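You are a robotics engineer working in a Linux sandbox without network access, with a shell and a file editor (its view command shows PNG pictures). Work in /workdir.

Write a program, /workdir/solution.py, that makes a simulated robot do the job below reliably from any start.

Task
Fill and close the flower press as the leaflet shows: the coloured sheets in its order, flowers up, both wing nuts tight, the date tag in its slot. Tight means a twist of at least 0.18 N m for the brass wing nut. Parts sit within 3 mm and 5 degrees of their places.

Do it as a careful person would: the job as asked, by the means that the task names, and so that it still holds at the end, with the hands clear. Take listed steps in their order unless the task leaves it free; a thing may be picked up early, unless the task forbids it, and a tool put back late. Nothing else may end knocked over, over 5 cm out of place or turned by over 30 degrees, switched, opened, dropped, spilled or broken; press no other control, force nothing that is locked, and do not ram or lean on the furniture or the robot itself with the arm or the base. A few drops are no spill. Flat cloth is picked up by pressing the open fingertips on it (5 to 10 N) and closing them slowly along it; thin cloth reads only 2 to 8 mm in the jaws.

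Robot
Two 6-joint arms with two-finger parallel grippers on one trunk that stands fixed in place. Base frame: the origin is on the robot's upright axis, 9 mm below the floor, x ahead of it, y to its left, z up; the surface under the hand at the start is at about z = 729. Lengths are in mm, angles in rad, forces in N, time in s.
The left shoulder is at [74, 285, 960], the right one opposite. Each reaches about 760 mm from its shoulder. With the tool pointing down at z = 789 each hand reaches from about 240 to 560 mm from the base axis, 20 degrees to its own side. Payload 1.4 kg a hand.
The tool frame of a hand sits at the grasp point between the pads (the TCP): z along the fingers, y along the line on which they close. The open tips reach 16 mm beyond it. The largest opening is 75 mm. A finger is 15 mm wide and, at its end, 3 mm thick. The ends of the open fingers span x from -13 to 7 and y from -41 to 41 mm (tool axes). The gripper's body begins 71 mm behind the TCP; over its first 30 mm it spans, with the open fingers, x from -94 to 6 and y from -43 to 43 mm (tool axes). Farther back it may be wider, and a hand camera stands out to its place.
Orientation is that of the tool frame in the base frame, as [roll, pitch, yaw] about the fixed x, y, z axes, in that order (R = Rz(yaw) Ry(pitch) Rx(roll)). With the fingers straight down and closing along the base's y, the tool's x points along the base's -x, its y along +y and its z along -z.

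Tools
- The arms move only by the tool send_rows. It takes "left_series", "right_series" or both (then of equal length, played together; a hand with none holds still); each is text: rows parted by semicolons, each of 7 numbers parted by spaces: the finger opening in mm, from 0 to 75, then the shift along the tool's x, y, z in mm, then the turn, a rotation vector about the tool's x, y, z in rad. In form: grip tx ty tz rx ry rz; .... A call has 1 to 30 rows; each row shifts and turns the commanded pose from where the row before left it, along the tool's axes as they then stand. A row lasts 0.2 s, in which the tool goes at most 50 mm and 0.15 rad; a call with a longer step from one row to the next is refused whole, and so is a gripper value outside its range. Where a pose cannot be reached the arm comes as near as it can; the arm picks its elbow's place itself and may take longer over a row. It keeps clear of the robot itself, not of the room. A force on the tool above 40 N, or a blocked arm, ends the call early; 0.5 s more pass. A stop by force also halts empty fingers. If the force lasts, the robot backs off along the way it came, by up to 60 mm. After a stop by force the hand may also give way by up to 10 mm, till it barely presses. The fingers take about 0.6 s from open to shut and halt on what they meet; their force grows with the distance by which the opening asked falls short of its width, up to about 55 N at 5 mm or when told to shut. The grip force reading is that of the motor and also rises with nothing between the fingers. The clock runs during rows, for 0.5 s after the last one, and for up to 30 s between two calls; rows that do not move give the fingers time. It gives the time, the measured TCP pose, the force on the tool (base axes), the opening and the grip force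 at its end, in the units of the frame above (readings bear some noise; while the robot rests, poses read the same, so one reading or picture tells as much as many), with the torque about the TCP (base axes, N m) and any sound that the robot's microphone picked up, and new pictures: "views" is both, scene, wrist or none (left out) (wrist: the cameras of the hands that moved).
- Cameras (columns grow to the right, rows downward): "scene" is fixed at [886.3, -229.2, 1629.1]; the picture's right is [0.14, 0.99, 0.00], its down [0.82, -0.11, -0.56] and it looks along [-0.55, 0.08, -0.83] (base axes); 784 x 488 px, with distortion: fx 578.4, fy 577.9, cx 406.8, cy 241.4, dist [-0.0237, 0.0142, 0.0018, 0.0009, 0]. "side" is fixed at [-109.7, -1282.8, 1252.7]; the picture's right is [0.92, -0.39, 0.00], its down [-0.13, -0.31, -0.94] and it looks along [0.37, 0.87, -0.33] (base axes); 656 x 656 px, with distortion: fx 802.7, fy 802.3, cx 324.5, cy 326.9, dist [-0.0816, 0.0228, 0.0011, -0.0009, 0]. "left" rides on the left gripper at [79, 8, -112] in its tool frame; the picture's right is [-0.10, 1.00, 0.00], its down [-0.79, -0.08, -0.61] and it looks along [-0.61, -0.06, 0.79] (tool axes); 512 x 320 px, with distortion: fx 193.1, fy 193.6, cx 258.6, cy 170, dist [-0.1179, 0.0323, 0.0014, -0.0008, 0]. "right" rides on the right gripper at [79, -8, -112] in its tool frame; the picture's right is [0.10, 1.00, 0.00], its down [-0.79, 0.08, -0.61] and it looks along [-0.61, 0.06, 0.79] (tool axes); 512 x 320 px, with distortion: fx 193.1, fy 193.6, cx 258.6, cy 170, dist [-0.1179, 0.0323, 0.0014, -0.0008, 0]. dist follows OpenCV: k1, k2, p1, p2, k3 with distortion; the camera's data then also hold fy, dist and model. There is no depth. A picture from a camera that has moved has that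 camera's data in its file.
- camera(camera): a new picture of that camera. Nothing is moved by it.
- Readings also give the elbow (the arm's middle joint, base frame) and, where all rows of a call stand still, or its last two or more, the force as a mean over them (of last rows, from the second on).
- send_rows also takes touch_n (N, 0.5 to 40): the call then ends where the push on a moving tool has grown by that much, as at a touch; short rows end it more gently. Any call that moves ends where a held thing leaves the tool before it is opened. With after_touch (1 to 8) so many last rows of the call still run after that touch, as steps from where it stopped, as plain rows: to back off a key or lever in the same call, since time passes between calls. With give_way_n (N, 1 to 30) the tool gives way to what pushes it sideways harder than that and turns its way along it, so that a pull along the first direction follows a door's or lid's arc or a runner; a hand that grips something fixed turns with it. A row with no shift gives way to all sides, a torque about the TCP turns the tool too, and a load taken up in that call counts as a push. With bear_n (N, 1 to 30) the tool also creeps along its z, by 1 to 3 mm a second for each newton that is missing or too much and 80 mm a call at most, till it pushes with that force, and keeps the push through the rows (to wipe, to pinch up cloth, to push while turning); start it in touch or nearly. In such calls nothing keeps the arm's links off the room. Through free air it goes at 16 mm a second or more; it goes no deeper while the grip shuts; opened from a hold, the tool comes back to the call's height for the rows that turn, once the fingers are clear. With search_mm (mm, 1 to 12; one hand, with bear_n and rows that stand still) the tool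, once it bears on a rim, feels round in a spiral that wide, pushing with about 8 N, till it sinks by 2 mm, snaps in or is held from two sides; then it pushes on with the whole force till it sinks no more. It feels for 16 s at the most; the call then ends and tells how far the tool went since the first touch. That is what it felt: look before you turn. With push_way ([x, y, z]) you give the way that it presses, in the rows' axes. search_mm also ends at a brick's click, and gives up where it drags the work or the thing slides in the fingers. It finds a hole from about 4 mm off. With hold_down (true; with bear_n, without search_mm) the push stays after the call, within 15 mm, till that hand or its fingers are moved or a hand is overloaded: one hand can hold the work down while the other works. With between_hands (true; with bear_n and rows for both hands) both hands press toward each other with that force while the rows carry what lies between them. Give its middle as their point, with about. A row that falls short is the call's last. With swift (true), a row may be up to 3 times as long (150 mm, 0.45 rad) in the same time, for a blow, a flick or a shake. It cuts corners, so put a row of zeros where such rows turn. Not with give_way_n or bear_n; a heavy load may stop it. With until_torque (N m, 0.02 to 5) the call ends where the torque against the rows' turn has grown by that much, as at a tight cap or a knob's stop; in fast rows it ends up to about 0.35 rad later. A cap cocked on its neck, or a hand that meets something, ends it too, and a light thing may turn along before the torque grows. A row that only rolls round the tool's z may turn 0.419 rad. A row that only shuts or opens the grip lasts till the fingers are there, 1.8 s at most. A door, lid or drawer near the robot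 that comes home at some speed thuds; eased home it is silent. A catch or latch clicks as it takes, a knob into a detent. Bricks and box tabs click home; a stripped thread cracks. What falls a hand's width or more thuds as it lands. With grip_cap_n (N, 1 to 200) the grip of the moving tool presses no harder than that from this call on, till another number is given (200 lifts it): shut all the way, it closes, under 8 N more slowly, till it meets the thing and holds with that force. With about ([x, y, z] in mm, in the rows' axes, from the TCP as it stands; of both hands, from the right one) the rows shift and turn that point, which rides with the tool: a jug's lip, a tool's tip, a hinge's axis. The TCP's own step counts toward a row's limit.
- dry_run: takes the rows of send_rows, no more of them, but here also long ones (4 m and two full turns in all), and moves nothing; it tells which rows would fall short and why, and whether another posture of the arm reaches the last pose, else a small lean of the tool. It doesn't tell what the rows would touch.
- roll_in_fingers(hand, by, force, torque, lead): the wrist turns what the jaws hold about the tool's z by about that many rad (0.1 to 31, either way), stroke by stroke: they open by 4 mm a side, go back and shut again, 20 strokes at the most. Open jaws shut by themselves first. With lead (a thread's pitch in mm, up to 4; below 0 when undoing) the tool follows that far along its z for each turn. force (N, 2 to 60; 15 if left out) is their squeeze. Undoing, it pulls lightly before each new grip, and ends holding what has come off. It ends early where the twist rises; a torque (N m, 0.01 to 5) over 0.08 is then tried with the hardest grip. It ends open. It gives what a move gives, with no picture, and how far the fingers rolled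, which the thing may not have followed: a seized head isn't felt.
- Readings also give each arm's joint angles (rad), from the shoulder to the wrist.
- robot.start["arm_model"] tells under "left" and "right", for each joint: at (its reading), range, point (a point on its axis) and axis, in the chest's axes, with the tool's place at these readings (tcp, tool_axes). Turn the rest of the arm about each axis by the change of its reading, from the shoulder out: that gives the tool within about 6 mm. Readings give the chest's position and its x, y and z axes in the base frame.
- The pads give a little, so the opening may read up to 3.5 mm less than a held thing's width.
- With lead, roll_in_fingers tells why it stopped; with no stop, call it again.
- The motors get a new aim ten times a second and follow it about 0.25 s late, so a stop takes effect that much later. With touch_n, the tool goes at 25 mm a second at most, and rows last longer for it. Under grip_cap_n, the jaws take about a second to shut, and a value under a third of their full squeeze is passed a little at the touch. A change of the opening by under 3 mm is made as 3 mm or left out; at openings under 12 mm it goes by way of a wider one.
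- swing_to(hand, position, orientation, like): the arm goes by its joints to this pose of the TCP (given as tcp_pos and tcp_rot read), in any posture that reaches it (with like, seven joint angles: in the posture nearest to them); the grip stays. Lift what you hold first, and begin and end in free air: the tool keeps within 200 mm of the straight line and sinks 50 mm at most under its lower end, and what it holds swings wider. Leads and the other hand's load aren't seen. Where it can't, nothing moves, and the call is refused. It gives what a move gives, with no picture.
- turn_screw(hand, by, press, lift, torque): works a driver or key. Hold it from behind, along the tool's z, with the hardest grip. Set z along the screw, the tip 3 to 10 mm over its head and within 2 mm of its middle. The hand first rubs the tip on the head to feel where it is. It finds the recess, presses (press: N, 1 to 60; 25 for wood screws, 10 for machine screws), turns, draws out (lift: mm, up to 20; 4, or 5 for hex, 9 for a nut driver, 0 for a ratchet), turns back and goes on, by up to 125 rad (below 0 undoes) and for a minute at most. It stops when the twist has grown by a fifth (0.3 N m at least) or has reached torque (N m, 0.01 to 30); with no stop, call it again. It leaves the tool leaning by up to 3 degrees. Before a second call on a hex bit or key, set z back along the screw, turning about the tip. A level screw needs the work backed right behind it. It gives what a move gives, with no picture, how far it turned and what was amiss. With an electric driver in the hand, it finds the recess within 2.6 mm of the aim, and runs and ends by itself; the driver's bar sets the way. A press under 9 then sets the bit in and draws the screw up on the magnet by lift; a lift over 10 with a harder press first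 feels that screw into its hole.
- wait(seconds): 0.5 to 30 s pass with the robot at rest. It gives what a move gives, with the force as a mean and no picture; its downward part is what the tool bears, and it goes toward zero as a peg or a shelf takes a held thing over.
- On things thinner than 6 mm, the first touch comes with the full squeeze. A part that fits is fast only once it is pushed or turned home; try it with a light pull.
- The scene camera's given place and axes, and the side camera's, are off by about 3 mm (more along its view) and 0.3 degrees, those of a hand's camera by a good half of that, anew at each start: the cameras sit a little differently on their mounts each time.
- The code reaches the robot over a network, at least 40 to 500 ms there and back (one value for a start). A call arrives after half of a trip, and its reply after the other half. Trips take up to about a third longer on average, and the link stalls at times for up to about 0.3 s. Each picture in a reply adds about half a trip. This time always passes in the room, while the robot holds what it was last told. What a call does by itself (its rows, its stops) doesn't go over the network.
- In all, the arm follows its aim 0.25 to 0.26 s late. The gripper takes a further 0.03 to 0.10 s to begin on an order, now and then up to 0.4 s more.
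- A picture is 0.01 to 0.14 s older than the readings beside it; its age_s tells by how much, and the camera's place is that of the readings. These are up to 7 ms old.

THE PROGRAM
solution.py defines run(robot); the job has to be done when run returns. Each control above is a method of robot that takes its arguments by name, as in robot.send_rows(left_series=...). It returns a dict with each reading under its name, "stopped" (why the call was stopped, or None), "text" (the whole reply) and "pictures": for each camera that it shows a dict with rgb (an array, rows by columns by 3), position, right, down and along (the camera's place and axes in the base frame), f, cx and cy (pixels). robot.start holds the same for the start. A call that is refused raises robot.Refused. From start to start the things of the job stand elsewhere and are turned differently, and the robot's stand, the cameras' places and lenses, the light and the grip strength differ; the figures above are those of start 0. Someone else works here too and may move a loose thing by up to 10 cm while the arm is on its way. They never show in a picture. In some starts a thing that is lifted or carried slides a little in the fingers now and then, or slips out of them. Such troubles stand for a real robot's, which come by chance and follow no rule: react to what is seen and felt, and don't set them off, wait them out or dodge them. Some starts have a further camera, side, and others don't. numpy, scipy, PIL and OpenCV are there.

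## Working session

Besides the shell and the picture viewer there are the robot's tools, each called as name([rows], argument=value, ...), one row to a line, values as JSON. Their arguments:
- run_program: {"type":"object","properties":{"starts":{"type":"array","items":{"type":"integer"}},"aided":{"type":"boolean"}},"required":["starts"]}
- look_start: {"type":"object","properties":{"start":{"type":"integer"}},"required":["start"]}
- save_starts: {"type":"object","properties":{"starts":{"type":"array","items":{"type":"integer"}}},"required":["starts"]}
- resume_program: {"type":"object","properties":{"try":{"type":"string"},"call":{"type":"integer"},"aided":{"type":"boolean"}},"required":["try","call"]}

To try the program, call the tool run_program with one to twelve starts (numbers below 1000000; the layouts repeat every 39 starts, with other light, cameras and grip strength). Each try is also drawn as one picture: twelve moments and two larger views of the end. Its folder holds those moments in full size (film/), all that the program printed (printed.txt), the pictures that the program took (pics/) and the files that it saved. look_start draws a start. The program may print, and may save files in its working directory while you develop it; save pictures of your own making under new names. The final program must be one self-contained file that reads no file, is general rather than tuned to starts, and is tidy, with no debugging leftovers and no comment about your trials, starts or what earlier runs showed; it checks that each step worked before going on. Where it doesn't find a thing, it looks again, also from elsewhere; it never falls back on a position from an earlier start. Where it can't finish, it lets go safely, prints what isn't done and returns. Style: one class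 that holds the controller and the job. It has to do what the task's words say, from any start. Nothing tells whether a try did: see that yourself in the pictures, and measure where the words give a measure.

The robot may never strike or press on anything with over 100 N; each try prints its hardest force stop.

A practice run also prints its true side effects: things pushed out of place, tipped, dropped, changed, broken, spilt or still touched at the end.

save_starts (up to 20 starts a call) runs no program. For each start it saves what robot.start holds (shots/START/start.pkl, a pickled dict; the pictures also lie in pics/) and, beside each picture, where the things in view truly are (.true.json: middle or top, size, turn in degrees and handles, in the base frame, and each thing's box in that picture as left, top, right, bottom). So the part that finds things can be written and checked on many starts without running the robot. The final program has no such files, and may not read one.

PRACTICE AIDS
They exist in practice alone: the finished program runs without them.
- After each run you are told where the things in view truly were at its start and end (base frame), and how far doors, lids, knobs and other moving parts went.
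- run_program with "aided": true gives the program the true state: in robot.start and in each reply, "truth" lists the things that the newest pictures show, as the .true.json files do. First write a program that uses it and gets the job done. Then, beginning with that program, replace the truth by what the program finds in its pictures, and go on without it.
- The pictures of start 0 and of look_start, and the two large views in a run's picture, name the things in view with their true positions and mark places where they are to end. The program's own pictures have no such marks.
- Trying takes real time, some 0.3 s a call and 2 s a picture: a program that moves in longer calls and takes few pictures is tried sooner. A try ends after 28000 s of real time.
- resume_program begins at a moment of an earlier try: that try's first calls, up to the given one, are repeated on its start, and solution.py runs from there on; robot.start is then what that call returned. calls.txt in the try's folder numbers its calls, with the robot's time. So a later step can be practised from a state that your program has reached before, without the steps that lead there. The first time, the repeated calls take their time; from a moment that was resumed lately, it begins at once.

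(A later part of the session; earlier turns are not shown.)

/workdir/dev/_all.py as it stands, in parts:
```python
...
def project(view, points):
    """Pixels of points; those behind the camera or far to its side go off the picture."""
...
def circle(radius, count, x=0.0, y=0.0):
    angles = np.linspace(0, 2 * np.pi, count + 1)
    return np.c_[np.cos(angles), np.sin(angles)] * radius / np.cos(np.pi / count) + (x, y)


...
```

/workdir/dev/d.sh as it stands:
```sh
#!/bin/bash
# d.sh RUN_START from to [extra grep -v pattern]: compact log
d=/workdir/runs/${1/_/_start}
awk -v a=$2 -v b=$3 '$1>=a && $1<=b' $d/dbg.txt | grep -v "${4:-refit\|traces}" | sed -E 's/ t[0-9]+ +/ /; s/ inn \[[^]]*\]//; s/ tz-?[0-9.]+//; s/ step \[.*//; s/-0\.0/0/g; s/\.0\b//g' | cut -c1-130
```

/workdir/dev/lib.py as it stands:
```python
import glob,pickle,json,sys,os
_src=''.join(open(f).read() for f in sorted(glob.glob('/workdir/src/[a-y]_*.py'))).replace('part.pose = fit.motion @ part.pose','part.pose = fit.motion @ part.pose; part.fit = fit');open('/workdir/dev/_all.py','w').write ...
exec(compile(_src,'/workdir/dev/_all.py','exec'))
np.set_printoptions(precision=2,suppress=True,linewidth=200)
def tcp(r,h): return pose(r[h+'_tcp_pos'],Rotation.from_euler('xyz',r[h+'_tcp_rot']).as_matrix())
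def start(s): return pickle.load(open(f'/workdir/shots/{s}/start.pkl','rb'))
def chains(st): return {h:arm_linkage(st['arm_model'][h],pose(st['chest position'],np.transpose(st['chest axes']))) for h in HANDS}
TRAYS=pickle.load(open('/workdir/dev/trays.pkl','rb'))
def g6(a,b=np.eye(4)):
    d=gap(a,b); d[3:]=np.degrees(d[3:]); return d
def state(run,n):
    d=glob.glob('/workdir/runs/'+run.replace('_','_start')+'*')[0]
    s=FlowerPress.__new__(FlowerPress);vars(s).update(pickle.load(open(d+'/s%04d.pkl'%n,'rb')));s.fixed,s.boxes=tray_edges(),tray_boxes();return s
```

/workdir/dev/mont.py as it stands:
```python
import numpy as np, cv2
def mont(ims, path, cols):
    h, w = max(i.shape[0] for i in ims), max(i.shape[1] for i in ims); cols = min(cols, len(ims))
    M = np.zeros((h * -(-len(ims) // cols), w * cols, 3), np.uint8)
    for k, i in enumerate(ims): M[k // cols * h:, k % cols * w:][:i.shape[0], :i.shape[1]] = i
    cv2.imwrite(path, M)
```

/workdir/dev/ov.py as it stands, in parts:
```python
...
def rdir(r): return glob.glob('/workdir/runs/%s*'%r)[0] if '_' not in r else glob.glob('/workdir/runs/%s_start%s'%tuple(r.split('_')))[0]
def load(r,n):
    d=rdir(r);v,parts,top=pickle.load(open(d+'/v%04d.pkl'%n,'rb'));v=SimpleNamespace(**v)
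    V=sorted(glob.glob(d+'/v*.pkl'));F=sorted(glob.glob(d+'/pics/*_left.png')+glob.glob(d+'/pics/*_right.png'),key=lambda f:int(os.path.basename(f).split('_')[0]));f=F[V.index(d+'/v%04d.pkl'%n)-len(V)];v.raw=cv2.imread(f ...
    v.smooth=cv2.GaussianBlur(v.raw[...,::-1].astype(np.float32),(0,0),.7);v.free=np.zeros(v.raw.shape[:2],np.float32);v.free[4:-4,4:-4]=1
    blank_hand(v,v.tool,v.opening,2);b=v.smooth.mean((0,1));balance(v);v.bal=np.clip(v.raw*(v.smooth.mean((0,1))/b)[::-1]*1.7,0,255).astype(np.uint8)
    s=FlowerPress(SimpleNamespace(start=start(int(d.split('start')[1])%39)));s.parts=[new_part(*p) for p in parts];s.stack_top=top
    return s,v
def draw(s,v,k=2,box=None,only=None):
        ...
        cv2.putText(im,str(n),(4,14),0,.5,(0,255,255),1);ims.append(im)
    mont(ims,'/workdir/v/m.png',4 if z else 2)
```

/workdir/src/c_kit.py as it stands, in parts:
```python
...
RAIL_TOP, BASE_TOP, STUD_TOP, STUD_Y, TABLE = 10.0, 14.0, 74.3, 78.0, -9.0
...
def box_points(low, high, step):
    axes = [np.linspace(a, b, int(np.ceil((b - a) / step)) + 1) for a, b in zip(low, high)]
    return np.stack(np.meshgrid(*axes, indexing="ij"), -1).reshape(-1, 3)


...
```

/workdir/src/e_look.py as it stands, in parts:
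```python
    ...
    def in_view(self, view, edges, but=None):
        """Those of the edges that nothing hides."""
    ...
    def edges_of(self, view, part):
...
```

run_program(starts=[2002,2003,2005,2007,2008,2009,2010,2011])

```text
start 2002: the program ran to its end; ended at 436 s after 226 calls; force stops 0; side effects: none; picture: runs/052_start2002/film.png
truly, at the start (base frame, mm): corrugated spacer middle [376.0, 216.0, 744.0], turned -86.0 degrees; daisy blotter sheet middle [588.0, -261.0, 743.0], turned -86.0 degrees; corrugated spacer middle [466.0, 222.0, 744.0], turned -86.0 degrees; violet blotter sheet middle [409.0, -273.0, 743.0], turned -86.0 degrees; corrugated spacer middle [556.0, 228.0, 744.0], turned -86.0 degrees; poppy blotter sheet middle [678.0, -255.0, 743.0], turned -86.0 degrees; corrugated spacer middle [646.0, 234.0, 744.0], turned -86.0 degrees; fern blotter sheet middle [499.0, -267.0, 743.0], turned -86.0 degrees; corrugated spacer middle [600.0, -15.0, 744.0], turned -86.0 degrees; flower press top middle [682.0, -10.0, 748.0], turned -86.0 degrees; brass washer middle [399.0, 27.0, 743.0], turned -86.0 degrees; brass washer middle [406.0, -83.0, 743.0], turned -86.0 degrees; date tag middle [402.0, -28.0, 757.0], turned -86.0 degrees; brass wing nut middle [346.0, -85.0, 740.0], turned 158.0 degrees; brass wing nut middle [336.0, 12.0, 740.0], turned 154.0 degrees; badge press lever middle [401.0, 518.0, 1071.0], turned to -0.0 degrees (shut 0.0, open 70.0)
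truly, at the end (base frame, mm): corrugated spacer middle [515.0, -22.0, 748.0], turned -86.0 degrees; daisy blotter sheet middle [555.0, -22.0, 750.0], turned -88.0 degrees; corrugated spacer middle [466.0, 222.0, 744.0], turned -86.0 degrees; violet blotter sheet middle [409.0, -273.0, 743.0], turned -86.0 degrees; corrugated spacer middle [556.0, 228.0, 744.0], turned -86.0 degrees; poppy blotter sheet middle [678.0, -255.0, 743.0], turned -86.0 degrees; corrugated spacer middle [646.0, 234.0, 744.0], turned -86.0 degrees; fern blotter sheet middle [499.0, -267.0, 743.0], turned -86.0 degrees; corrugated spacer middle [601.0, -21.0, 744.0], turned -88.0 degrees; flower press top middle [682.0, -10.0, 748.0], turned -86.0 degrees; brass washer middle [399.0, 27.0, 743.0], turned -86.0 degrees; brass washer middle [406.0, -83.0, 743.0], turned -86.0 degrees; date tag middle [403.0, -28.0, 757.0], turned -86.0 degrees; brass wing nut middle [346.0, -85.0, 740.0], turned 158.0 degrees; brass wing nut middle [336.0, 12.0, 740.0], turned 154.0 degrees; badge press lever middle [401.0, 518.0, 1071.0], turned to -0.0 degrees (shut 0.0, open 70.0)
truly, parts that move: badge press lever turns from 0 (shut) to 70 (open) degrees: -0 at the start, -0 to -0 on the way, -0 at the end; badge press ram slides from 0 (shut) to 52 (open) mm: -0 at the start, -0 to -0 on the way, -0 at the end
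Stopped: budget. Not done: pink sheet, spacer, yellow sheet, spacer, blue sheet, spacer, green sheet, spacer, top, washer, washer, nut, nut, tag.
calls 226 real 483 s, of it robot 440 s

start 2003: the program ran to its end; ended at 431 s after 192 calls; force stops 0; side effects: none; picture: runs/052_start2003/film.png
truly, at the start (base frame, mm): corrugated spacer middle [239.0, 294.0, 735.0], turned -88.0 degrees; daisy blotter sheet middle [437.0, -189.0, 734.0], turned -88.0 degrees; corrugated spacer middle [329.0, 297.0, 735.0], turned -88.0 degrees; violet blotter sheet middle [257.0, -196.0, 734.0], turned -88.0 degrees; corrugated spacer middle [419.0, 300.0, 735.0], turned -88.0 degrees; poppy blotter sheet middle [527.0, -186.0, 734.0], turned -88.0 degrees; corrugated spacer middle [509.0, 304.0, 735.0], turned -88.0 degrees; fern blotter sheet middle [347.0, -193.0, 734.0], turned -88.0 degrees; corrugated spacer middle [456.0, 56.0, 735.0], turned -88.0 degrees; flower press top middle [538.0, 59.0, 739.0], turned -88.0 degrees; brass washer middle [256.0, 104.0, 733.0], turned -88.0 degrees; brass washer middle [260.0, -6.0, 733.0], turned -88.0 degrees; date tag middle [258.0, 49.0, 748.0], turned -88.0 degrees; brass wing nut middle [311.0, 172.0, 730.0], turned -98.0 degrees; brass wing nut middle [284.0, 51.0, 730.0], turned 114.0 degrees; flower press base middle [371.0, 53.0, 760.0], turned -88.0 degrees
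truly, at the end (base frame, mm): corrugated spacer middle [362.0, 51.0, 763.0], turned -88.0 degrees; daisy blotter sheet middle [437.0, -189.0, 734.0], turned -88.0 degrees; corrugated spacer middle [329.0, 297.0, 735.0], turned -88.0 degrees; violet blotter sheet middle [257.0, -196.0, 734.0], turned -88.0 degrees; corrugated spacer middle [419.0, 300.0, 735.0], turned -88.0 degrees; poppy blotter sheet middle [527.0, -186.0, 734.0], turned -88.0 degrees; corrugated spacer middle [509.0, 304.0, 735.0], turned -88.0 degrees; fern blotter sheet middle [347.0, -193.0, 734.0], turned -88.0 degrees; corrugated spacer middle [453.0, 57.0, 735.0], turned -88.0 degrees; flower press top middle [538.0, 59.0, 739.0], turned -88.0 degrees; brass washer middle [256.0, 104.0, 733.0], turned -88.0 degrees; brass washer middle [260.0, -6.0, 733.0], turned -88.0 degrees; date tag middle [258.0, 49.0, 748.0], turned -88.0 degrees; brass wing nut middle [311.0, 172.0, 730.0], turned -98.0 degrees; brass wing nut middle [284.0, 51.0, 730.0], turned 114.0 degrees; badge press lever middle [273.0, 595.0, 1061.0], turned to -0.0 degrees (shut 0.0, open 70.0)
truly, parts that move: badge press lever turns from 0 (shut) to 70 (open) degrees: -0 at the start, -0 to -0 on the way, -0 at the end
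Stopped: budget. Not done: spacer, pink sheet, spacer, yellow sheet, spacer, blue sheet, spacer, green sheet, spacer, top, washer, washer, nut, nut, tag.
calls 192 real 457 s, of it robot 431 s

start 2005: the program ran to its end; ended at 1031 s after 412 calls; force stops 0; side effects: none; picture: runs/052_start2005/film.png
truly, at the start (base frame, mm): corrugated spacer middle [327.0, 288.0, 749.0], turned -83.0 degrees; daisy blotter sheet middle [565.0, -177.0, 748.0], turned -83.0 degrees; corrugated spacer middle [416.0, 299.0, 749.0], turned -83.0 degrees; violet blotter sheet middle [386.0, -199.0, 748.0], turned -83.0 degrees; corrugated spacer middle [506.0, 310.0, 749.0], turned -83.0 degrees; poppy blotter sheet middle [654.0, -166.0, 748.0], turned -83.0 degrees; corrugated spacer middle [595.0, 320.0, 749.0], turned -83.0 degrees; fern blotter sheet middle [476.0, -188.0, 748.0], turned -83.0 degrees; corrugated spacer middle [563.0, 70.0, 749.0], turned -83.0 degrees; flower press top middle [645.0, 80.0, 753.0], turned -83.0 degrees; brass washer middle [360.0, 100.0, 747.0], turned -83.0 degrees; brass washer middle [373.0, -9.0, 747.0], turned -83.0 degrees; date tag middle [367.0, 46.0, 762.0], turned -83.0 degrees; brass wing nut middle [434.0, -1.0, 744.0], turned -90.0 degrees; brass wing nut middle [306.0, 148.0, 744.0], turned 0.0 degrees; flower press base middle [479.0, 59.0, 774.0], turned -83.0 degrees
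truly, at the end (base frame, mm): corrugated spacer middle [479.0, 60.0, 757.0], turned -83.0 degrees; daisy blotter sheet middle [479.0, 60.0, 760.0], turned -83.0 degrees; corrugated spacer middle [478.0, 59.0, 762.0], turned -83.0 degrees; violet blotter sheet middle [478.0, 60.0, 765.0], turned -83.0 degrees; corrugated spacer middle [478.0, 59.0, 768.0], turned -83.0 degrees; poppy blotter sheet middle [562.0, 68.0, 751.0], turned -81.0 degrees; corrugated spacer middle [595.0, 320.0, 749.0], turned -83.0 degrees; fern blotter sheet middle [476.0, -188.0, 748.0], turned -83.0 degrees; corrugated spacer middle [593.0, 70.0, 749.0], turned -84.0 degrees; flower press top middle [650.0, 80.0, 753.0], turned -85.0 degrees; brass washer middle [360.0, 100.0, 747.0], turned -83.0 degrees; brass washer middle [373.0, -9.0, 747.0], turned -83.0 degrees; date tag middle [367.0, 46.0, 762.0], turned -83.0 degrees; brass wing nut middle [434.0, -1.0, 744.0], turned -90.0 degrees; brass wing nut middle [306.0, 148.0, 744.0], turned 0.0 degrees; badge press lever middle [335.0, 591.0, 1075.0], turned to -0.0 degrees (shut 0.0, open 70.0)
truly, parts that move: badge press lever turns from 0 (shut) to 70 (open) degrees: -0 at the start, -0 to -0 on the way, -0 at the end; badge press ram slides from 0 (shut) to 52 (open) mm: -0 at the start, -0 to -0 on the way, -0 at the end
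Stopped: budget. Not done: blue sheet, spacer, green sheet, spacer, top, washer, washer, nut, nut, tag.
calls 412 real 1222 s, of it robot 1051 s

start 2007: the program ran to its end; ended at 470 s after 221 calls; force stops 0; side effects: none; picture: runs/052_start2007/film.png
truly, at the start (base frame, mm): corrugated spacer middle [311.0, 187.0, 735.0], turned -83.0 degrees; daisy blotter sheet middle [548.0, -277.0, 734.0], turned -83.0 degrees; corrugated spacer middle [400.0, 198.0, 735.0], turned -83.0 degrees; violet blotter sheet middle [370.0, -299.0, 734.0], turned -83.0 degrees; corrugated spacer middle [489.0, 209.0, 735.0], turned -83.0 degrees; poppy blotter sheet middle [638.0, -267.0, 734.0], turned -83.0 degrees; corrugated spacer middle [579.0, 220.0, 735.0], turned -83.0 degrees; fern blotter sheet middle [459.0, -288.0, 734.0], turned -83.0 degrees; corrugated spacer middle [547.0, -31.0, 735.0], turned -83.0 degrees; flower press top middle [628.0, -21.0, 739.0], turned -83.0 degrees; brass washer middle [344.0, 0.0, 733.0], turned -83.0 degrees; brass washer middle [357.0, -109.0, 733.0], turned -83.0 degrees; date tag middle [350.0, -55.0, 748.0], turned -83.0 degrees; brass wing nut middle [383.0, 10.0, 730.0], turned 45.0 degrees; brass wing nut middle [287.0, -14.0, 730.0], turned -170.0 degrees; flower press base middle [462.0, -41.0, 760.0], turned -83.0 degrees
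truly, at the end (base frame, mm): corrugated spacer middle [461.0, -40.0, 739.0], turned -83.0 degrees; daisy blotter sheet middle [420.0, -47.0, 735.0], turned -84.0 degrees; corrugated spacer middle [400.0, 198.0, 735.0], turned -83.0 degrees; violet blotter sheet middle [370.0, -299.0, 734.0], turned -83.0 degrees; corrugated spacer middle [489.0, 209.0, 735.0], turned -83.0 degrees; poppy blotter sheet middle [638.0, -267.0, 734.0], turned -83.0 degrees; corrugated spacer middle [579.0, 220.0, 735.0], turned -83.0 degrees; fern blotter sheet middle [459.0, -288.0, 734.0], turned -83.0 degrees; corrugated spacer middle [547.0, -31.0, 735.0], turned -83.0 degrees; flower press top middle [628.0, -21.0, 739.0], turned -83.0 degrees; brass washer middle [344.0, 0.0, 733.0], turned -83.0 degrees; brass washer middle [357.0, -109.0, 733.0], turned -83.0 degrees; date tag middle [350.0, -55.0, 748.0], turned -83.0 degrees; brass wing nut middle [382.0, 10.0, 730.0], turned 46.0 degrees; brass wing nut middle [287.0, -14.0, 730.0], turned -170.0 degrees; badge press lever middle [319.0, 491.0, 1061.0], turned to -0.0 degrees (shut 0.0, open 70.0)
truly, parts that move: badge press lever turns from 0 (shut) to 70 (open) degrees: -0 at the start, -0 to -0 on the way, -0 at the end; badge press ram slides from 0 (shut) to 52 (open) mm: -0 at the start, -0 to -0 on the way, -0 at the end
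Stopped: budget. Not done: pink sheet, spacer, yellow sheet, spacer, blue sheet, spacer, green sheet, spacer, top, washer, washer, nut, nut, tag.
calls 221 real 506 s, of it robot 401 s

start 2008: the program ran to its end; ended at 585 s after 199 calls; force stops 0; side effects: none; picture: runs/052_start2008/film.png
truly, at the start (base frame, mm): corrugated spacer middle [345.0, 115.0, 738.0], turned -89.0 degrees; daisy blotter sheet middle [536.0, -371.0, 737.0], turned -89.0 degrees; corrugated spacer middle [435.0, 117.0, 738.0], turned -89.0 degrees; violet blotter sheet middle [356.0, -375.0, 737.0], turned -89.0 degrees; corrugated spacer middle [525.0, 119.0, 738.0], turned -89.0 degrees; poppy blotter sheet middle [626.0, -369.0, 737.0], turned -89.0 degrees; corrugated spacer middle [615.0, 121.0, 738.0], turned -89.0 degrees; fern blotter sheet middle [446.0, -373.0, 737.0], turned -89.0 degrees; corrugated spacer middle [559.0, -126.0, 738.0], turned -89.0 degrees; flower press top middle [641.0, -124.0, 742.0], turned -89.0 degrees; brass washer middle [360.0, -75.0, 736.0], turned -89.0 degrees; brass washer middle [362.0, -185.0, 736.0], turned -89.0 degrees; date tag middle [361.0, -130.0, 751.0], turned -89.0 degrees; brass wing nut middle [403.0, -153.0, 733.0], turned -102.0 degrees; brass wing nut middle [280.0, -266.0, 724.0], turned 140.0 degrees; flower press base middle [474.0, -128.0, 763.0], turned -89.0 degrees
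truly, at the end (base frame, mm): corrugated spacer middle [475.0, -127.0, 742.0], turned -89.0 degrees; daisy blotter sheet middle [528.0, -126.0, 739.0], turned -89.0 degrees; corrugated spacer middle [435.0, 117.0, 738.0], turned -89.0 degrees; violet blotter sheet middle [356.0, -375.0, 737.0], turned -89.0 degrees; corrugated spacer middle [525.0, 119.0, 738.0], turned -89.0 degrees; poppy blotter sheet middle [626.0, -369.0, 737.0], turned -89.0 degrees; corrugated spacer middle [615.0, 121.0, 738.0], turned -89.0 degrees; fern blotter sheet middle [446.0, -373.0, 737.0], turned -89.0 degrees; corrugated spacer middle [581.0, -124.0, 738.0], turned -89.0 degrees; flower press top middle [641.0, -124.0, 742.0], turned -89.0 degrees; brass washer middle [360.0, -75.0, 736.0], turned -89.0 degrees; brass washer middle [362.0, -185.0, 736.0], turned -89.0 degrees; date tag middle [361.0, -130.0, 751.0], turned -89.0 degrees; brass wing nut middle [403.0, -153.0, 733.0], turned -102.0 degrees; brass wing nut middle [280.0, -266.0, 724.0], turned 140.0 degrees; badge press lever middle [384.0, 416.0, 1064.0], turned to -0.0 degrees (shut 0.0, open 70.0)
truly, parts that move: badge press lever turns from 0 (shut) to 70 (open) degrees: -0 at the start, -0 to -0 on the way, -0 at the end
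Stopped: no hand can take the pink sheet as it lies. Not done: pink sheet, spacer, yellow sheet, spacer, blue sheet, spacer, green sheet, spacer, top, washer, washer, nut, nut, tag.
calls 199 real 763 s, of it robot 510 s

start 2009: the program ran to its end; ended at 1041 s after 437 calls; force stops 0; side effects: none; picture: runs/052_start2009/film.png
truly, at the start (base frame, mm): corrugated spacer middle [331.0, 173.0, 750.0], turned -91.0 degrees; daisy blotter sheet middle [505.0, -319.0, 749.0], turned -91.0 degrees; corrugated spacer middle [421.0, 172.0, 750.0], turned -91.0 degrees; violet blotter sheet middle [325.0, -317.0, 749.0], turned -91.0 degrees; corrugated spacer middle [511.0, 171.0, 750.0], turned -91.0 degrees; poppy blotter sheet middle [595.0, -320.0, 749.0], turned -91.0 degrees; corrugated spacer middle [601.0, 169.0, 750.0], turned -91.0 degrees; fern blotter sheet middle [415.0, -318.0, 749.0], turned -91.0 degrees; corrugated spacer middle [536.0, -75.0, 750.0], turned -91.0 degrees; flower press top middle [618.0, -76.0, 754.0], turned -91.0 degrees; brass washer middle [339.0, -17.0, 748.0], turned -91.0 degrees; brass washer middle [337.0, -127.0, 748.0], turned -91.0 degrees; date tag middle [338.0, -72.0, 763.0], turned -91.0 degrees; brass wing nut middle [281.0, -33.0, 745.0], turned -74.0 degrees; brass wing nut middle [401.0, 49.0, 745.0], turned -74.0 degrees; badge press lever middle [380.0, 472.0, 1076.0], turned to -0.0 degrees (shut 0.0, open 70.0)
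truly, at the end (base frame, mm): corrugated spacer middle [450.0, -74.0, 754.0], turned -91.0 degrees; daisy blotter sheet middle [450.0, -74.0, 757.0], turned -91.0 degrees; corrugated spacer middle [450.0, -75.0, 760.0], turned -91.0 degrees; violet blotter sheet middle [508.0, -73.0, 749.0], turned -91.0 degrees; corrugated spacer middle [511.0, 171.0, 750.0], turned -91.0 degrees; poppy blotter sheet middle [595.0, -320.0, 749.0], turned -91.0 degrees; corrugated spacer middle [601.0, 169.0, 750.0], turned -91.0 degrees; fern blotter sheet middle [415.0, -318.0, 749.0], turned -91.0 degrees; corrugated spacer middle [560.0, -74.0, 750.0], turned -91.0 degrees; flower press top middle [618.0, -76.0, 754.0], turned -91.0 degrees; brass washer middle [339.0, -17.0, 748.0], turned -91.0 degrees; brass washer middle [337.0, -127.0, 748.0], turned -91.0 degrees; date tag middle [338.0, -72.0, 763.0], turned -91.0 degrees; brass wing nut middle [294.0, -90.0, 745.0], turned -79.0 degrees; brass wing nut middle [401.0, 49.0, 745.0], turned -74.0 degrees; badge press lever middle [380.0, 472.0, 1076.0], turned to -0.0 degrees (shut 0.0, open 70.0)
truly, parts that move: badge press lever turns from 0 (shut) to 70 (open) degrees: -0 at the start, -0 to -0 on the way, -0 at the end
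Stopped: no hand can take the yellow sheet as it lies. Not done: yellow sheet, spacer, blue sheet, spacer, green sheet, spacer, top, washer, washer, nut, nut, tag.
calls 437 real 1310 s, of it robot 1022 s

start 2010: the program ran to its end; ended at 341 s after 194 calls; force stops 0; side effects: none; picture: runs/052_start2010/film.png
truly, at the start (base frame, mm): corrugated spacer middle [386.0, 119.0, 750.0], turned -97.0 degrees; daisy blotter sheet middle [506.0, -390.0, 749.0], turned -97.0 degrees; corrugated spacer middle [476.0, 108.0, 750.0], turned -97.0 degrees; violet blotter sheet middle [328.0, -368.0, 749.0], turned -97.0 degrees; corrugated spacer middle [565.0, 97.0, 750.0], turned -97.0 degrees; poppy blotter sheet middle [596.0, -400.0, 749.0], turned -97.0 degrees; corrugated spacer middle [654.0, 86.0, 750.0], turned -97.0 degrees; fern blotter sheet middle [417.0, -379.0, 749.0], turned -97.0 degrees; corrugated spacer middle [563.0, -150.0, 750.0], turned -97.0 degrees; flower press top middle [645.0, -160.0, 754.0], turned -97.0 degrees; brass washer middle [373.0, -71.0, 748.0], turned -97.0 degrees; brass washer middle [360.0, -181.0, 748.0], turned -97.0 degrees; date tag middle [367.0, -126.0, 763.0], turned -97.0 degrees; brass wing nut middle [426.0, -55.0, 745.0], turned -117.0 degrees; brass wing nut middle [311.0, -160.0, 745.0], turned 94.0 degrees; flower press base middle [479.0, -139.0, 775.0], turned -97.0 degrees
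truly, at the end (base frame, mm): corrugated spacer middle [468.0, -141.0, 778.0], turned -94.0 degrees; daisy blotter sheet middle [506.0, -390.0, 749.0], turned -97.0 degrees; corrugated spacer middle [476.0, 108.0, 750.0], turned -97.0 degrees; violet blotter sheet middle [328.0, -368.0, 749.0], turned -97.0 degrees; corrugated spacer middle [565.0, 97.0, 750.0], turned -97.0 degrees; poppy blotter sheet middle [596.0, -400.0, 749.0], turned -97.0 degrees; corrugated spacer middle [654.0, 86.0, 750.0], turned -97.0 degrees; fern blotter sheet middle [417.0, -379.0, 749.0], turned -97.0 degrees; corrugated spacer middle [562.0, -149.0, 750.0], turned -97.0 degrees; flower press top middle [645.0, -160.0, 754.0], turned -97.0 degrees; brass washer middle [374.0, -71.0, 748.0], turned -97.0 degrees; brass washer middle [360.0, -181.0, 748.0], turned -97.0 degrees; date tag middle [367.0, -126.0, 763.0], turned -97.0 degrees; brass wing nut middle [426.0, -56.0, 745.0], turned -117.0 degrees; brass wing nut middle [311.0, -160.0, 745.0], turned 94.0 degrees; badge press lever middle [467.0, 411.0, 1076.0], turned to -0.0 degrees (shut 0.0, open 70.0)
truly, parts that move: badge press lever turns from 0 (shut) to 70 (open) degrees: -0 at the start, -0 to -0 on the way, -0 at the end; badge press ram slides from 0 (shut) to 52 (open) mm: -0 at the start, -0 to -0 on the way, -0 at the end
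Stopped: budget. Not done: spacer, pink sheet, spacer, yellow sheet, spacer, blue sheet, spacer, green sheet, spacer, top, washer, washer, nut, nut, tag.
calls 194 real 433 s, of it robot 417 s

start 2011: the program ran to its end; ended at 1068 s after 539 calls; force stops 0; side effects: none; picture: runs/052_start2011/film.png
truly, at the start (base frame, mm): corrugated spacer middle [372.0, 178.0, 733.0], turned -91.0 degrees; daisy blotter sheet middle [546.0, -314.0, 732.0], turned -91.0 degrees; corrugated spacer middle [462.0, 177.0, 733.0], turned -91.0 degrees; violet blotter sheet middle [366.0, -312.0, 732.0], turned -91.0 degrees; corrugated spacer middle [552.0, 176.0, 733.0], turned -91.0 degrees; poppy blotter sheet middle [636.0, -315.0, 732.0], turned -91.0 degrees; corrugated spacer middle [642.0, 175.0, 733.0], turned -91.0 degrees; fern blotter sheet middle [456.0, -313.0, 732.0], turned -91.0 degrees; corrugated spacer middle [577.0, -70.0, 733.0], turned -91.0 degrees; flower press top middle [659.0, -71.0, 737.0], turned -91.0 degrees; brass washer middle [380.0, -12.0, 731.0], turned -91.0 degrees; brass washer middle [378.0, -122.0, 731.0], turned -91.0 degrees; date tag middle [379.0, -67.0, 746.0], turned -91.0 degrees; brass wing nut middle [305.0, 89.0, 721.0], turned -169.0 degrees; brass wing nut middle [324.0, -39.0, 728.0], turned 57.0 degrees; badge press ram middle [436.0, 477.0, 845.0], slid to -0.0 (shut 0.0, open 52.0)
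truly, at the end (base frame, mm): corrugated spacer middle [492.0, -69.0, 737.0], turned -91.0 degrees; daisy blotter sheet middle [492.0, -68.0, 740.0], turned -91.0 degrees; corrugated spacer middle [492.0, -69.0, 743.0], turned -91.0 degrees; violet blotter sheet middle [493.0, -68.0, 746.0], turned -91.0 degrees; corrugated spacer middle [494.0, -68.0, 749.0], turned -91.0 degrees; poppy blotter sheet middle [443.0, -66.0, 734.0], turned -91.0 degrees; corrugated spacer middle [642.0, 175.0, 733.0], turned -91.0 degrees; fern blotter sheet middle [456.0, -313.0, 732.0], turned -91.0 degrees; corrugated spacer middle [575.0, -67.0, 733.0], turned -94.0 degrees; flower press top middle [659.0, -71.0, 737.0], turned -91.0 degrees; brass washer middle [380.0, -12.0, 731.0], turned -91.0 degrees; brass washer middle [378.0, -122.0, 731.0], turned -91.0 degrees; date tag middle [379.0, -67.0, 746.0], turned -91.0 degrees; brass wing nut middle [305.0, 89.0, 721.0], turned -169.0 degrees; brass wing nut middle [324.0, -39.0, 728.0], turned 57.0 degrees; badge press lever middle [421.0, 478.0, 1059.0], turned to -0.0 degrees (shut 0.0, open 70.0)
truly, parts that move: badge press ram slides from 0 (shut) to 52 (open) mm: -0 at the start, -0 to -0 on the way, -0 at the end; badge press lever turns from 0 (shut) to 70 (open) degrees: -0 at the start, -0 to -0 on the way, -0 at the end
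Stopped: budget. Not done: blue sheet, spacer, green sheet, spacer, top, washer, washer, nut, nut, tag.
calls 539 real 1428 s, of it robot 1214 s
```

```bash
cd /workdir/dev && cat > k.sh <<'E'
#!/bin/bash
# k.sh RUN_START from: very compact story
awk -v a=${2:-45} '$1=="#" {if(on)print; next} $1>=a {on=1; print}' ../runs/${1/_/_start}/dbg.txt | grep -h "DROP\|recognise\|approach\|^#\|seated\|grip 0" | grep -v "nut \[\|drop\.\|STOP" | sed -E 's/ t[0-9]+ +/ /; s/\.[0-9]+//g; s/-0/0/g; s/recognise True/+/; s/recognise False.*/-/; s/approach (.)[a-z]*/A\1/; s/ sheet//; s/# Trying again: /!/; s/ tilt [0-9]+//; s/grip 0 ([0-9]+).*/g\1/; s/ +/ /g' | cut -c1-70 | awk '{k=$0; sub(/^[0-9]+ /,"",k); t=substr(k,1,1); if(t=="+"&&p=="+"){last=$0; next} if(last)printf "%s; ",last; last=""; if(k!=q){ if(t=="+")last=$0; else printf "%s; ",$0}; p=t; q=k} END{print last}'
E
chmod +x k.sh; for s in 2002 2003 2005 2007 2008 2009 2010 2011; do echo "-- $s"; ./k.sh 052_$s 55 | cut -c1-1500; done
```

```text
-- 2002
71 seated True [1 0 14 0 0 0]; 71 Ar pink [85 -246 23 -90 0 -15] 0 [-26 0 0]; 95 + pink [33 -245 10 0 0 0] ; 95 Ar pink [33 -220 22 90 34 0] 66 ; 105 g51; 117 DROP pink [-9 -4 79 0 0 0]; 130 + pink [-44 -4 10 0 -21 0] ; 130 Ar pink [-50 -35 25 -90 0 -21] 60 ; 140 g51; 164 + pink [37 1 16 0 5 0] OVER; 164 Al pink [37 4 34 -90 34 0] 66 ; 178 g43; !the fingers didn't close on the pink as they should.; 195 + pink [37 -5 22 0 8 -1] ; 195 Al pink [39 29 36 -91 34 0] 66 ; 202 !! At pink isn't where it was; !the pink isn't where it was.; 217 + pink [41 -7 13 3 4 0] ; 217 Ar pink [40 18 33 79 44 0] 66 ; 
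-- 2003
56 DROP spacer [9 3 87 0 0 0]; 65 seated False [9 3 87 0 0 0]; 73 + spacer [35 0 13 0 0 0] ; 73 Al spacer [35 0 29 -90 0 0] 66 ; 81 g51; !the left arm didn't finish a move (stopped in row 12 (left hand): the; 103 seated False [-2 1 64 0 0 0]; 119 -; 151 + spacer [-43 6 9 0 -17 -3] ; 151 Ar spacer [-46 37 25 86 0 17] 66 ; 162 g51; !the right arm didn't finish a move (stopped in row 8 (right hand): th; 
-- 2005
71 seated True [0 0 14 0 0 0]; 71 Ar pink [57 -248 22 90 24 0] 66 ; 82 g51; 96 DROP pink [13 2 80 0 0 0]; 112 + pink [38 4 16 0 5 0] ; 112 Al pink [40 4 34 -90 24 5] 66 ; 122 g51; 146 + pink [39 0 16 0 5 0] OVER; 146 Al pink [40 1 33 -90 24 5] 66 ; 154 g51; 171 seated True [0 0 18 0 0 0]; 171 Al spacer [-33 247 22 -90 12 0] 66 ; 179 g51; 194 seated True [0 0 19 0 0 0]; 194 Ar yellow [-123 -248 22 90 24 0] 66 ; 207 g51; 223 DROP yellow [-5 0 75 0 0 0]; 234 + yellow [0 0 23 0 0 0] ; 234 Al spacer [57 247 22 -90 12 0] 66 ; 242 g51; 259 seated True [0 0 25 0 0 0]; 259 Ar blue [173 -246 22 -90 0 -30] 0 [-82 0 0]; 283 + blue [73 -244 10 0 0 0] ; 283 Ar blue [73 -248 22 89 24 0] 66 ; 291 g51; 307 DROP blue [9 1 85 0 0 0]; 321 + blue [41 2 24 0 22 0] ; 321 Al blue [47 35 39 89 -24 -18] 66 ; 330 g0; !the fingers didn't close on the blue as they should.; 340 + blue [84 -4 4 0 0 2] OVER; !no hand can take the blue as it lies.; 353 + blue [83 -2 4 0 0 1] OVER; !no hand can take the blue as it lies.; 366 + blue [83 1 5 0 0 2] OVER; !no hand can take the blue as it lies.; 379 + blue [84 -1 4 0 0 2] OVER; !no hand can take the blue as it lies.; 392 + blue [83 4 5 0 0 2] OVER; !no hand can take the blue as it lies.; 404 + blue [83 0 4 0 0 2] OVER; !no hand can take the blue as it lies.; 
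-- 2007
67 seated True [0 0 14 0 0 0]; 67 Ar pink [57 -245 21 90 0 0] 66 ; 82 g51; 98 DROP pink [-6 0 78 0 0 0]; 107 + pink [-42 -2 5 1 -21 -2] ; 111 -; !no hand can take the pink as it lies.; 119 -; 214 + pink [-41 -1 4 -3 -23 0] OVER; 218 -; 218 Ar pink [-48 -72 25 -89 12 -18] 60 ; 
-- 2008
66 seated True [0 0 14 0 0 0]; 66 Ar pink [57 -244 21 -90 0 0] 66 ; 74 g51; 84 DROP pink [10 -3 83 0 0 0]; 97 + pink [33 -1 18 0 14 0] ; 97 Ar pink [33 -3 33 -90 0 0] 66 ; 107 g27; !the fingers didn't close on the pink as they should.; 127 + pink [36 -1 11 0 0 0] OVER; !no hand can take the pink as it lies.; 135 + pink [36 0 13 0 0 0] OVER; 135 Ar pink [37 -5 31 89 44 -4] 66 ; !the right arm didn't finish a move (stopped in row 3 (right hand): th; 143 Ar pink [37 -4 31 89 44 -4] 66 ; 148 !! At pink isn't where it was; !the pink isn't where it was.; 160 + pink [54 0 10 0 1 0] OVER; !no hand can take the pink as it lies.; 172 + pink [54 0 11 0 2 0] OVER; !no hand can take the pink as it lies.; 184 + pink [54 0 11 0 2 0] OVER; !no hand can take the pink as it lies.; 196 + pink [55 0 12 0 6 0] OVER
-- 2009
57 g51; 67 DROP spacer [-13 0 77 0 0 0]; 76 seated False [-13 0 77 0 0 0]; 84 -; 112 + spacer [-45 -3 6 0 -7 0] ; 112 Al spacer [-48 -1 24 -89 34 -10] 66 ; 123 g50; !the left arm didn't finish a move (stopped in row 4 (left hand): the ; 141 + spacer [-39 -4 10 0 -22 0] ; 141 Ar spacer [-45 -5 26 90 12 18] 66 ; 149 g51; 166 seated True [0 0 14 0 0 0]; 166 Ar pink [57 -245 21 90 0 0] 66 ; 176 g51; 186 DROP pink [5 2 81 0 0 0]; 199 + pink [36 2 17 0 5 0] ; 199 Ar pink [37 3 34 89 12 -5] 66 ; 209 g51; 229 + pink [38 0 17 0 0 0] OVER; 229 Ar pink [38 0 33 90 0 0] 66 ; 239 g0; !the fingers didn't close on the pink as they should.; 249 + pink [76 0 8 0 0 -4] ; 249 Ar pink [74 2 24 86 0 8] 66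 ; 259 g51; 274 seated True [0 0 18 0 0 0]; 274 Al spacer [-33 278 22 -90 24 0] 66 ; 285 g51; 302 seated True [0 0 19 0 0 0]; 302 Ar yellow [-123 -245 21 90 0 0] 66 ; 313 g51; 323 DROP yellow [10 0 83 0 0 0]; 334 + yellow [41 0 22 0 20 1] ; 334 Ar yellow [41 1 38 91 0 0] 66 ; 342 g0; !the fingers didn't close on the yellow as they should.; 352 + yellow [57 1 8 0 0 0] OVER; !no hand can take the yellow as it lies.; 364 + yellow [66 9 17 -1 16 -4] OVER; 364 Ar yellow [66 10 34 84 12 0] 66 ; 372 g0; !the fingers didn't close on the yellow as they should.; 382 + yellow [58 1 9 0 0 0] OVER; !no hand can take the yellow as it lies.; 395 + yellow [59 0 10 0 0 -1] OVER; !no hand can take the yellow as it lies.; 408 + yellow [58 0 10 0 0 0] OVER; !no hand can take the yellow as it lies.; 421 + yellow [58 
-- 2010
63 DROP spacer [6 -2 85 0 0 0]; 72 seated False [6 -2 85 0 0 0]; 84 + spacer [36 -1 13 0 0 0] ; 84 Ar spacer [36 0 29 89 0 0] 66 ; 94 g51; !the right arm didn't finish a move (stopped in row 3 (right hand): th; 166 seated False [-4 1 42 0 0 0]; 
-- 2011
59 g51; 74 seated True [0 0 14 0 0 0]; 74 Ar pink [57 -247 22 90 12 0] 66 ; 82 g51; 96 DROP pink [10 -1 84 0 0 0]; 109 + pink [33 0 17 0 6 0] ; 109 Ar pink [33 1 34 90 12 0] 66 ; 118 g39; !the fingers didn't close on the pink as they should.; 136 + pink [34 0 17 0 6 0] OVER; 136 Ar pink [34 2 34 89 12 0] 66 ; 147 g32; !the fingers didn't close on the pink as they should.; 161 + pink [40 2 16 0 5 -1] OVER; 161 Ar pink [42 1 34 88 24 -5] 66 ; 171 g51; 195 + pink [37 3 16 0 5 0] OVER; 195 Ar pink [39 2 34 89 24 -5] 66 ; 203 g51; 220 seated True [0 0 18 0 0 0]; 220 Ar spacer [-33 172 22 90 24 0] 66 ; 228 g51; 243 seated True [0 0 19 0 0 0]; 243 Ar yellow [-123 -247 22 90 12 0] 66 ; 251 g51; 265 DROP yellow [-10 1 77 0 0 0]; 276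 + yellow [-40 -2 15 0 -33 0] ; 276 Ar yellow [-48 -33 29 -90 -12 -29] 60 ; 284 g51; 306 + yellow [34 -1 22 0 17 0] OVER; 306 Ar yellow [34 0 39 89 12 0] 66 ; 314 g29; !the fingers didn't close on the yellow as they should.; 332 + yellow [32 -2 21 0 16 0] ; 332 Ar yellow [36 -6 38 89 34 -11] 66 ; 342 g51; 357 seated True [0 0 23 0 0 0]; 357 Al spacer [57 250 22 -90 34 0] 66 ; 368 g51; 385 seated True [-1 0 25 0 0 0]; 385 Ar blue [173 -246 22 -90 0 -30] 0 [-82 0 0]; 407 + blue [67 -243 10 0 0 0] ; 407 Ar blue [67 -245 22 89 12 0] 66 ; 416 g51; 428 DROP blue [-4 3 77 0 0 0]; 439 + blue [-43 0 16 0 -38 0] ; 439 Ar blue [-52 -31 30 -90 -12 -33] 60 ; 446 g0; !the fingers didn't close on the blue as they should.; 460 + blue [-48 0 15 0 -30 0] OVER; 460 Ar blue [-
```

```bash
cd /workdir/dev && ./d.sh 052_2010 84 104 'refit\|pre-open' | cut -c1-150; ./d.sh 052_2010 166 180 'refit\|pre-open' ; grep "STOP" ../runs/052_start20{03,09,10,08}/dbg.txt | cut -c12-160; ls ../runs/052_start2010/s0*.pkl
```

```text
84 look r [7.1 -12.2 109.2 -90.2 -0.2 0.4] n375 0.95 o74.5 F [0 1 0.9]
84 traces [48.3 -13.6 4.6] [-112.5 187 11.4]
84 traces [43.4 -30.6 4.6]
84 traces [45.3 20.4 4.6]
84 recognise True spacer [36.6 -1.4 13.9 0 0 -0.1] tilt 0 
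84 approach right spacer [36.6 -0.5 29.9 89.9 0 0] 66 
88 look r [35.1 0.7 57.1 89.7 -0.1 0.1] n297 0.97 o67.5 F [-6.2 -1.8 0.9]
90 look r [37.7 -1.6 43.9 90.4 0.1 0.2] n269 0.93 o67.5 F [0.8 0.6 0.8]
92 look r [37 0.2 42.5 90.1 0.1 0.1] n267 0.94 o67.5 F [0.3 0.4 0.9]
92 shift [0 0 -14.6]
94 grip 0 51.4 9.1
95 look r [37.1 -0.1 29.5 90.3 -0.2 0] n129 0.80 o51.4 F [-4.9 -2.2 4.1]
95 shift [0 0 20]
97 look r [36.4 -1.1 40.7 90.4 0.1 -0.3] n148 0.81 o51.4 F [0.3 -0.4 -2.2]
97 insert [0 0.9 90.3 90 0 0]
101 look r [3.3 0.5 105.4 90.1 0.4 -0.7] n219 0.96 o51.4 F [-0.3 0.1 1.9]
103 look r [0.3 3 95.5 90 0.1 0.1] n213 0.96 o51.4 F [-0.3 -1.4 2.3]
166 look r [-0.6 10 78.7 90.1 0.4 0.5] n227 0.80 o74.5 F [-2 -0.9 1.7]
166 seated False [-4 1.1 42.8 -0.5 -0.1 0.3]
166 find spacer
170 look r [6.9 -3.6 107.5 -30.3 0.1 0.2] n471 0.93 o74.5 F [-6.2 -1.5 1.1]
174 look r [-7.5 -29 104 89.8 25 0.3] n266 0.82 o74.5 F [-0.5 -1 2.3]
174 traces
174 traces
178 traces
179 traces
_start2003/dbg.txt:#   STOP 93 stopped in row 12 (left hand): the held thing left the tool; the commanded pose is now the measured one
_start2003/dbg.txt:#   STOP 180 stopped in row 8 (right hand): the held thing left the tool; the commanded pose is now the measured one
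_start2009/dbg.txt:#   STOP 124 stopped in row 4 (left hand): the held thing left the tool; the commanded pose is now the measured one
_start2010/dbg.txt:#   STOP 156 stopped in row 3 (right hand): the held thing left the tool; the commanded pose is now the measured one
_start2008/dbg.txt:#   STOP 143 stopped in row 3 (right hand): the held thing left the tool; the commanded pose is now the measured one
../runs/052_start2010/s0041.pkl
../runs/052_start2010/s0064.pkl
../runs/052_start2010/s0157.pkl
```

```bash
cd /workdir/dev && ./d.sh 052_2010 103 157 'refit\|pre-open\|shift' | cut -c1-100 | sed 's/ n[0-9]* / /' | head -48; cat > /tmp/t.py <<'E'
from ov import *
ims=[]
for n in (97,107,140,155,170,174):
    V=[int(f[-8:-4]) for f in sorted(glob.glob(rdir('052_2010')+'/v*.pkl'))]; n=min(V,key=lambda k:abs(k-n))
    s,v=load('052_2010',n); im=draw(s,v,1,None,[p for p in s.parts if p.state=='held']); cv2.putText(im,str(n),(4,14),0,.5,(0,255,255),1); ims.append(im)
mont(ims,'/workdir/v/m.png',3)
E
PYTHONPATH=.:$PYTHONPATH python3 /tmp/t.py
```

```text
103 look r [0.3 3 95.5 90 0.1 0.1] 0.96 o51.4 F [-0.3 -1.4 2.3]
105 look r [-0.3 0.4 93.3 89.9 -0.3 -0.1] 0.94 o51.4 F [0.1 0.4 0.7]
107 look r [-0.5 0.9 94.7 89.9 -0.3 0] 0.95 o51.4 F [-1.9 -0.9 1.6]
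107 sink spacer 8.5 [-0.3 -0.8 4 -0.7 -0.8 5.5]
109 look r [-0.6 0.9 89.7 90 -0.6 0.4] 0.94 o51.4 F [-2.2 0.5 12.4]
109 sunk False [-0.4 -0.7 -0.5 -0.7 -0.7 0.1] F [-2.2 0.5 12.4]
111 look r [0.9 3.1 96.4 90 -0.3 0] 0.96 o51.4 F [-1.2 -1.6 -1.3]
113 look r [-0.8 3.6 94.5 90.1 -0.1 0.2] 0.94 o51.4 F [-3.6 -0.9 1.3]
115 look r [-1.4 -0.1 92.8 89.9 0.1 -0.2] 0.96 o51.4 F [-2 -0.9 0.9]
117 look r [-0.1 1.7 94.7 90.1 -0.2 -0.3] 0.95 o51.4 F [-5.9 -2.7 -0.1]
117 sink spacer 8.5 [-0.2 0.1 5.2 -0.1 0.1 4.7]
119 look r [0.5 2.2 88.3 90.2 -0.3 0.3] 0.96 o51.4 F [-0.4 0.4 11]
119 sunk False [0.6 0.6 -1.6 0.7 0.6 -1.1] F [-0.4 0.4 11]
121 look r [1.9 2.9 95.1 90.1 -0.1 -0.2] 0.95 o51.4 F [3.3 1.9 -1.6]
123 look r [0.7 2 95.2 90.3 0.2 0.2] 0.95 o51.4 F [-0.5 0.9 1.1]
123 sink spacer 8.5 [0.5 0.6 5.9 1 0.6 5.5]
125 look r [-0.2 1.5 87.4 90.4 -0.1 0.3] 0.95 o51.4 F [0.8 1.5 11.4]
125 sunk False [-0.3 0 -2.6 0.2 0 -1.5] F [0.8 1.5 11.4]
127 look r [-0.1 1.7 94.3 90.4 -0.1 0] 0.95 o51.4 F [1.6 0.6 -2.4]
129 look r [-1.4 1.5 93.9 90.1 -0.1 -0.1] 0.94 o51.4 F [-4.6 -2.6 0]
131 look r [-1.2 1.4 94.2 90.2 -0.2 -0.1] 0.93 o51.4 F [-3.3 -1.6 -0.4]
131 sink spacer 8.5 [-1.2 -0.1 4.1 -1.1 -0.1 5.8]
133 look r [-0.6 2 87.2 90.2 -0.1 0.1] 0.95 o51.4 F [-4.6 -1 9.1]
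133 sunk False [-0.5 0.5 -2.6 -0.4 0.5 -1.4] F [-4.6 -1 9.1]
135 look r [-1.4 1.4 94.5 90.2 -0.3 -0.3] 0.95 o51.4 F [0.3 0.8 -1.4]
137 look r [-1 2.4 95.4 90.2 0 0] 0.95 o51.4 F [-4.4 -2.1 1]
137 sink spacer 8.5 [-0.9 1 5.9 -1 1 6.5]
139 look r [-1 2.4 86.6 90.2 0.1 0.3] 0.94 o51.4 F [0 1.3 10.7]
139 sunk False [-0.8 0.9 -3.1 -0.8 0.9 -1.9] F [0 1.3 10.7]
141 look r [-1 2.2 94.8 90.1 -0.1 -0.2] 0.95 o51.4 F [0.2 0.2 -3.1]
143 look r [0.5 3.4 94.6 90.1 0.3 0.4] 0.94 o51.4 F [-3.9 -1.2 0.6]
145 look r [-1.3 0.8 94.5 90.3 0.1 -0.1] 0.94 o51.4 F [-0.1 0.6 0.1]
147 look r [-0.1 0.3 93.8 90.1 0.2 0] 0.95 o51.4 F [0.5 0.5 0.7]
147 sink spacer 8.5 [0.2 -1.1 4.2 0.1 -1.1 5.4]
149 look r [-1.2 -0.1 86.3 90.2 -0.2 0.2] 0.96 o51.4 F [-0.4 0.8 10.6]
149 sunk False [-1 -1.7 -3.6 -1 -1.7 -1.9] F [-0.4 0.8 10.6]
151 look r [0.9 1.3 94.9 90.2 -0.2 0] 0.95 o51.4 F [-1.2 -1.3 -0.6]
153 look r [-1.4 2.4 95.3 90.3 -0.1 0.1] 0.93 o51.4 F [-0.4 0.2 1.4]
153 sink spacer 8.5 [-1.4 0.9 5.7 -0.9 0.9 6.9]
155 look r [-2.3 2.2 82.8 90.3 -0.2 0] 0.97 o51.1 F [-1 0.1 5.6]
155 sunk True [-2.2 0.6 -6.9 -1.6 0.6 -5.4] F [-1 0.1 5.6]
157 grip 58 57.7 0.1
157 !! insert the right arm didn't finish a move (stopped in row 3 (right hand): the held thing left
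157 !! advance the right arm didn't finish a move (stopped in row 3 (right hand): the held thing lef
157 ===== spacer
```

View /workdir/v/m.png

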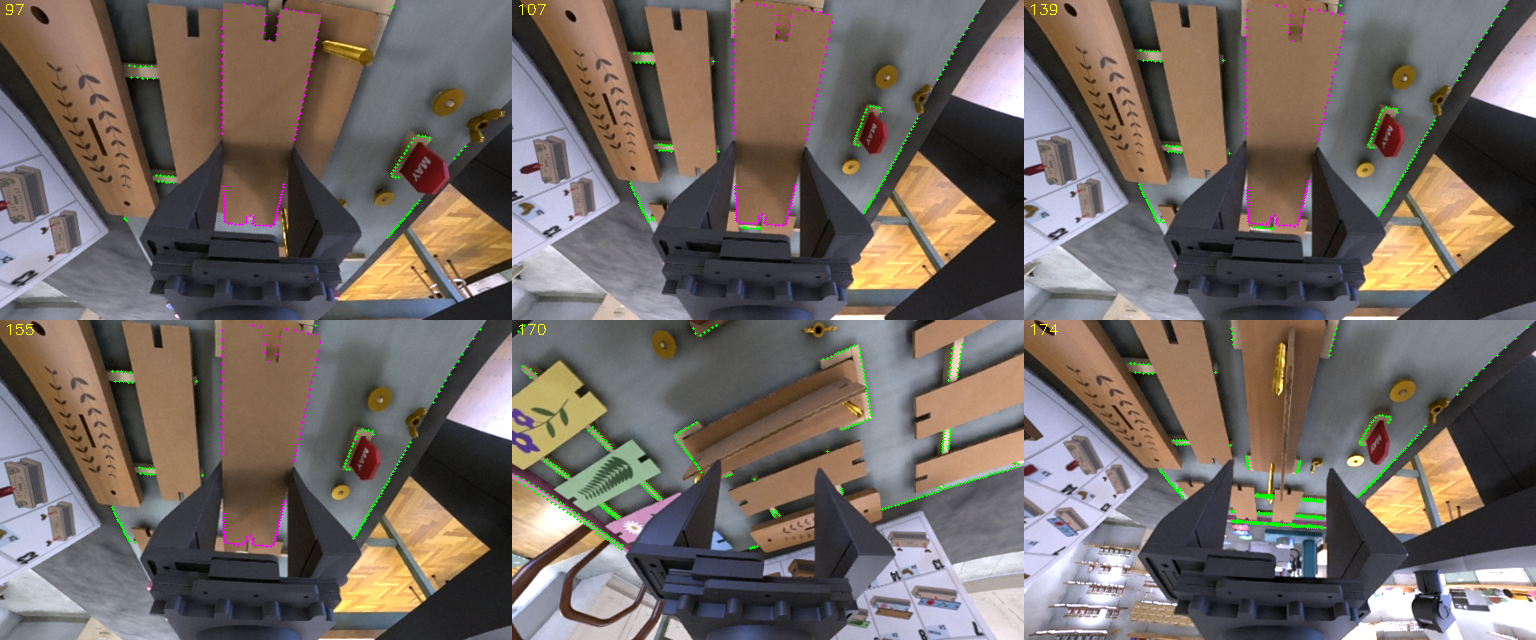

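```bash
cd /workdir/dev && cat > /tmp/t.py <<'E'
from ov import *
ims=[]
V=[int(f[-8:-4]) for f in sorted(glob.glob(rdir('052_2010')+'/v*.pkl'))]
for n,y in ((60,-78),(88,-78),(97,-78),(107,-78),(60,78),(88,78),(174,78),(174,-78)):
    n=min(V,key=lambda k:abs(k-n)); s,v=load('052_2010',n); k=4; r=45
    c=project(v,np.array((0,y,55.))); im=cv2.resize(v.bal,None,fx=k,fy=k,interpolation=cv2.INTER_CUBIC)
    P=np.vstack([box_points((0,y,14),(0,y,STUD_TOP),5)]+[s.edges_of(v,p)[:,:3] for p in s.parts if p.kind=='base' or p.state=='held']+[s.in_view(v,s.fixed)[:,:3]])
    for p in project(v,P): cv2.circle(im,tuple(((p+.5)*k).astype(int).tolist()),1,(255,0,255),-1)
    im=np.pad(im,((r*k,r*k),(r*k,r*k),(0,0)))[int(c[1])*k:(int(c[1])+2*r)*k,int(c[0])*k:(int(c[0])+2*r)*k].copy()
    cv2.putText(im,str(n),(4,14),0,.5,(0,255,255),1); ims.append(im)
mont(ims,'/workdir/v/m.png',4)
E
PYTHONPATH=.:$PYTHONPATH python3 /tmp/t.py
```

```text
(no output)
```

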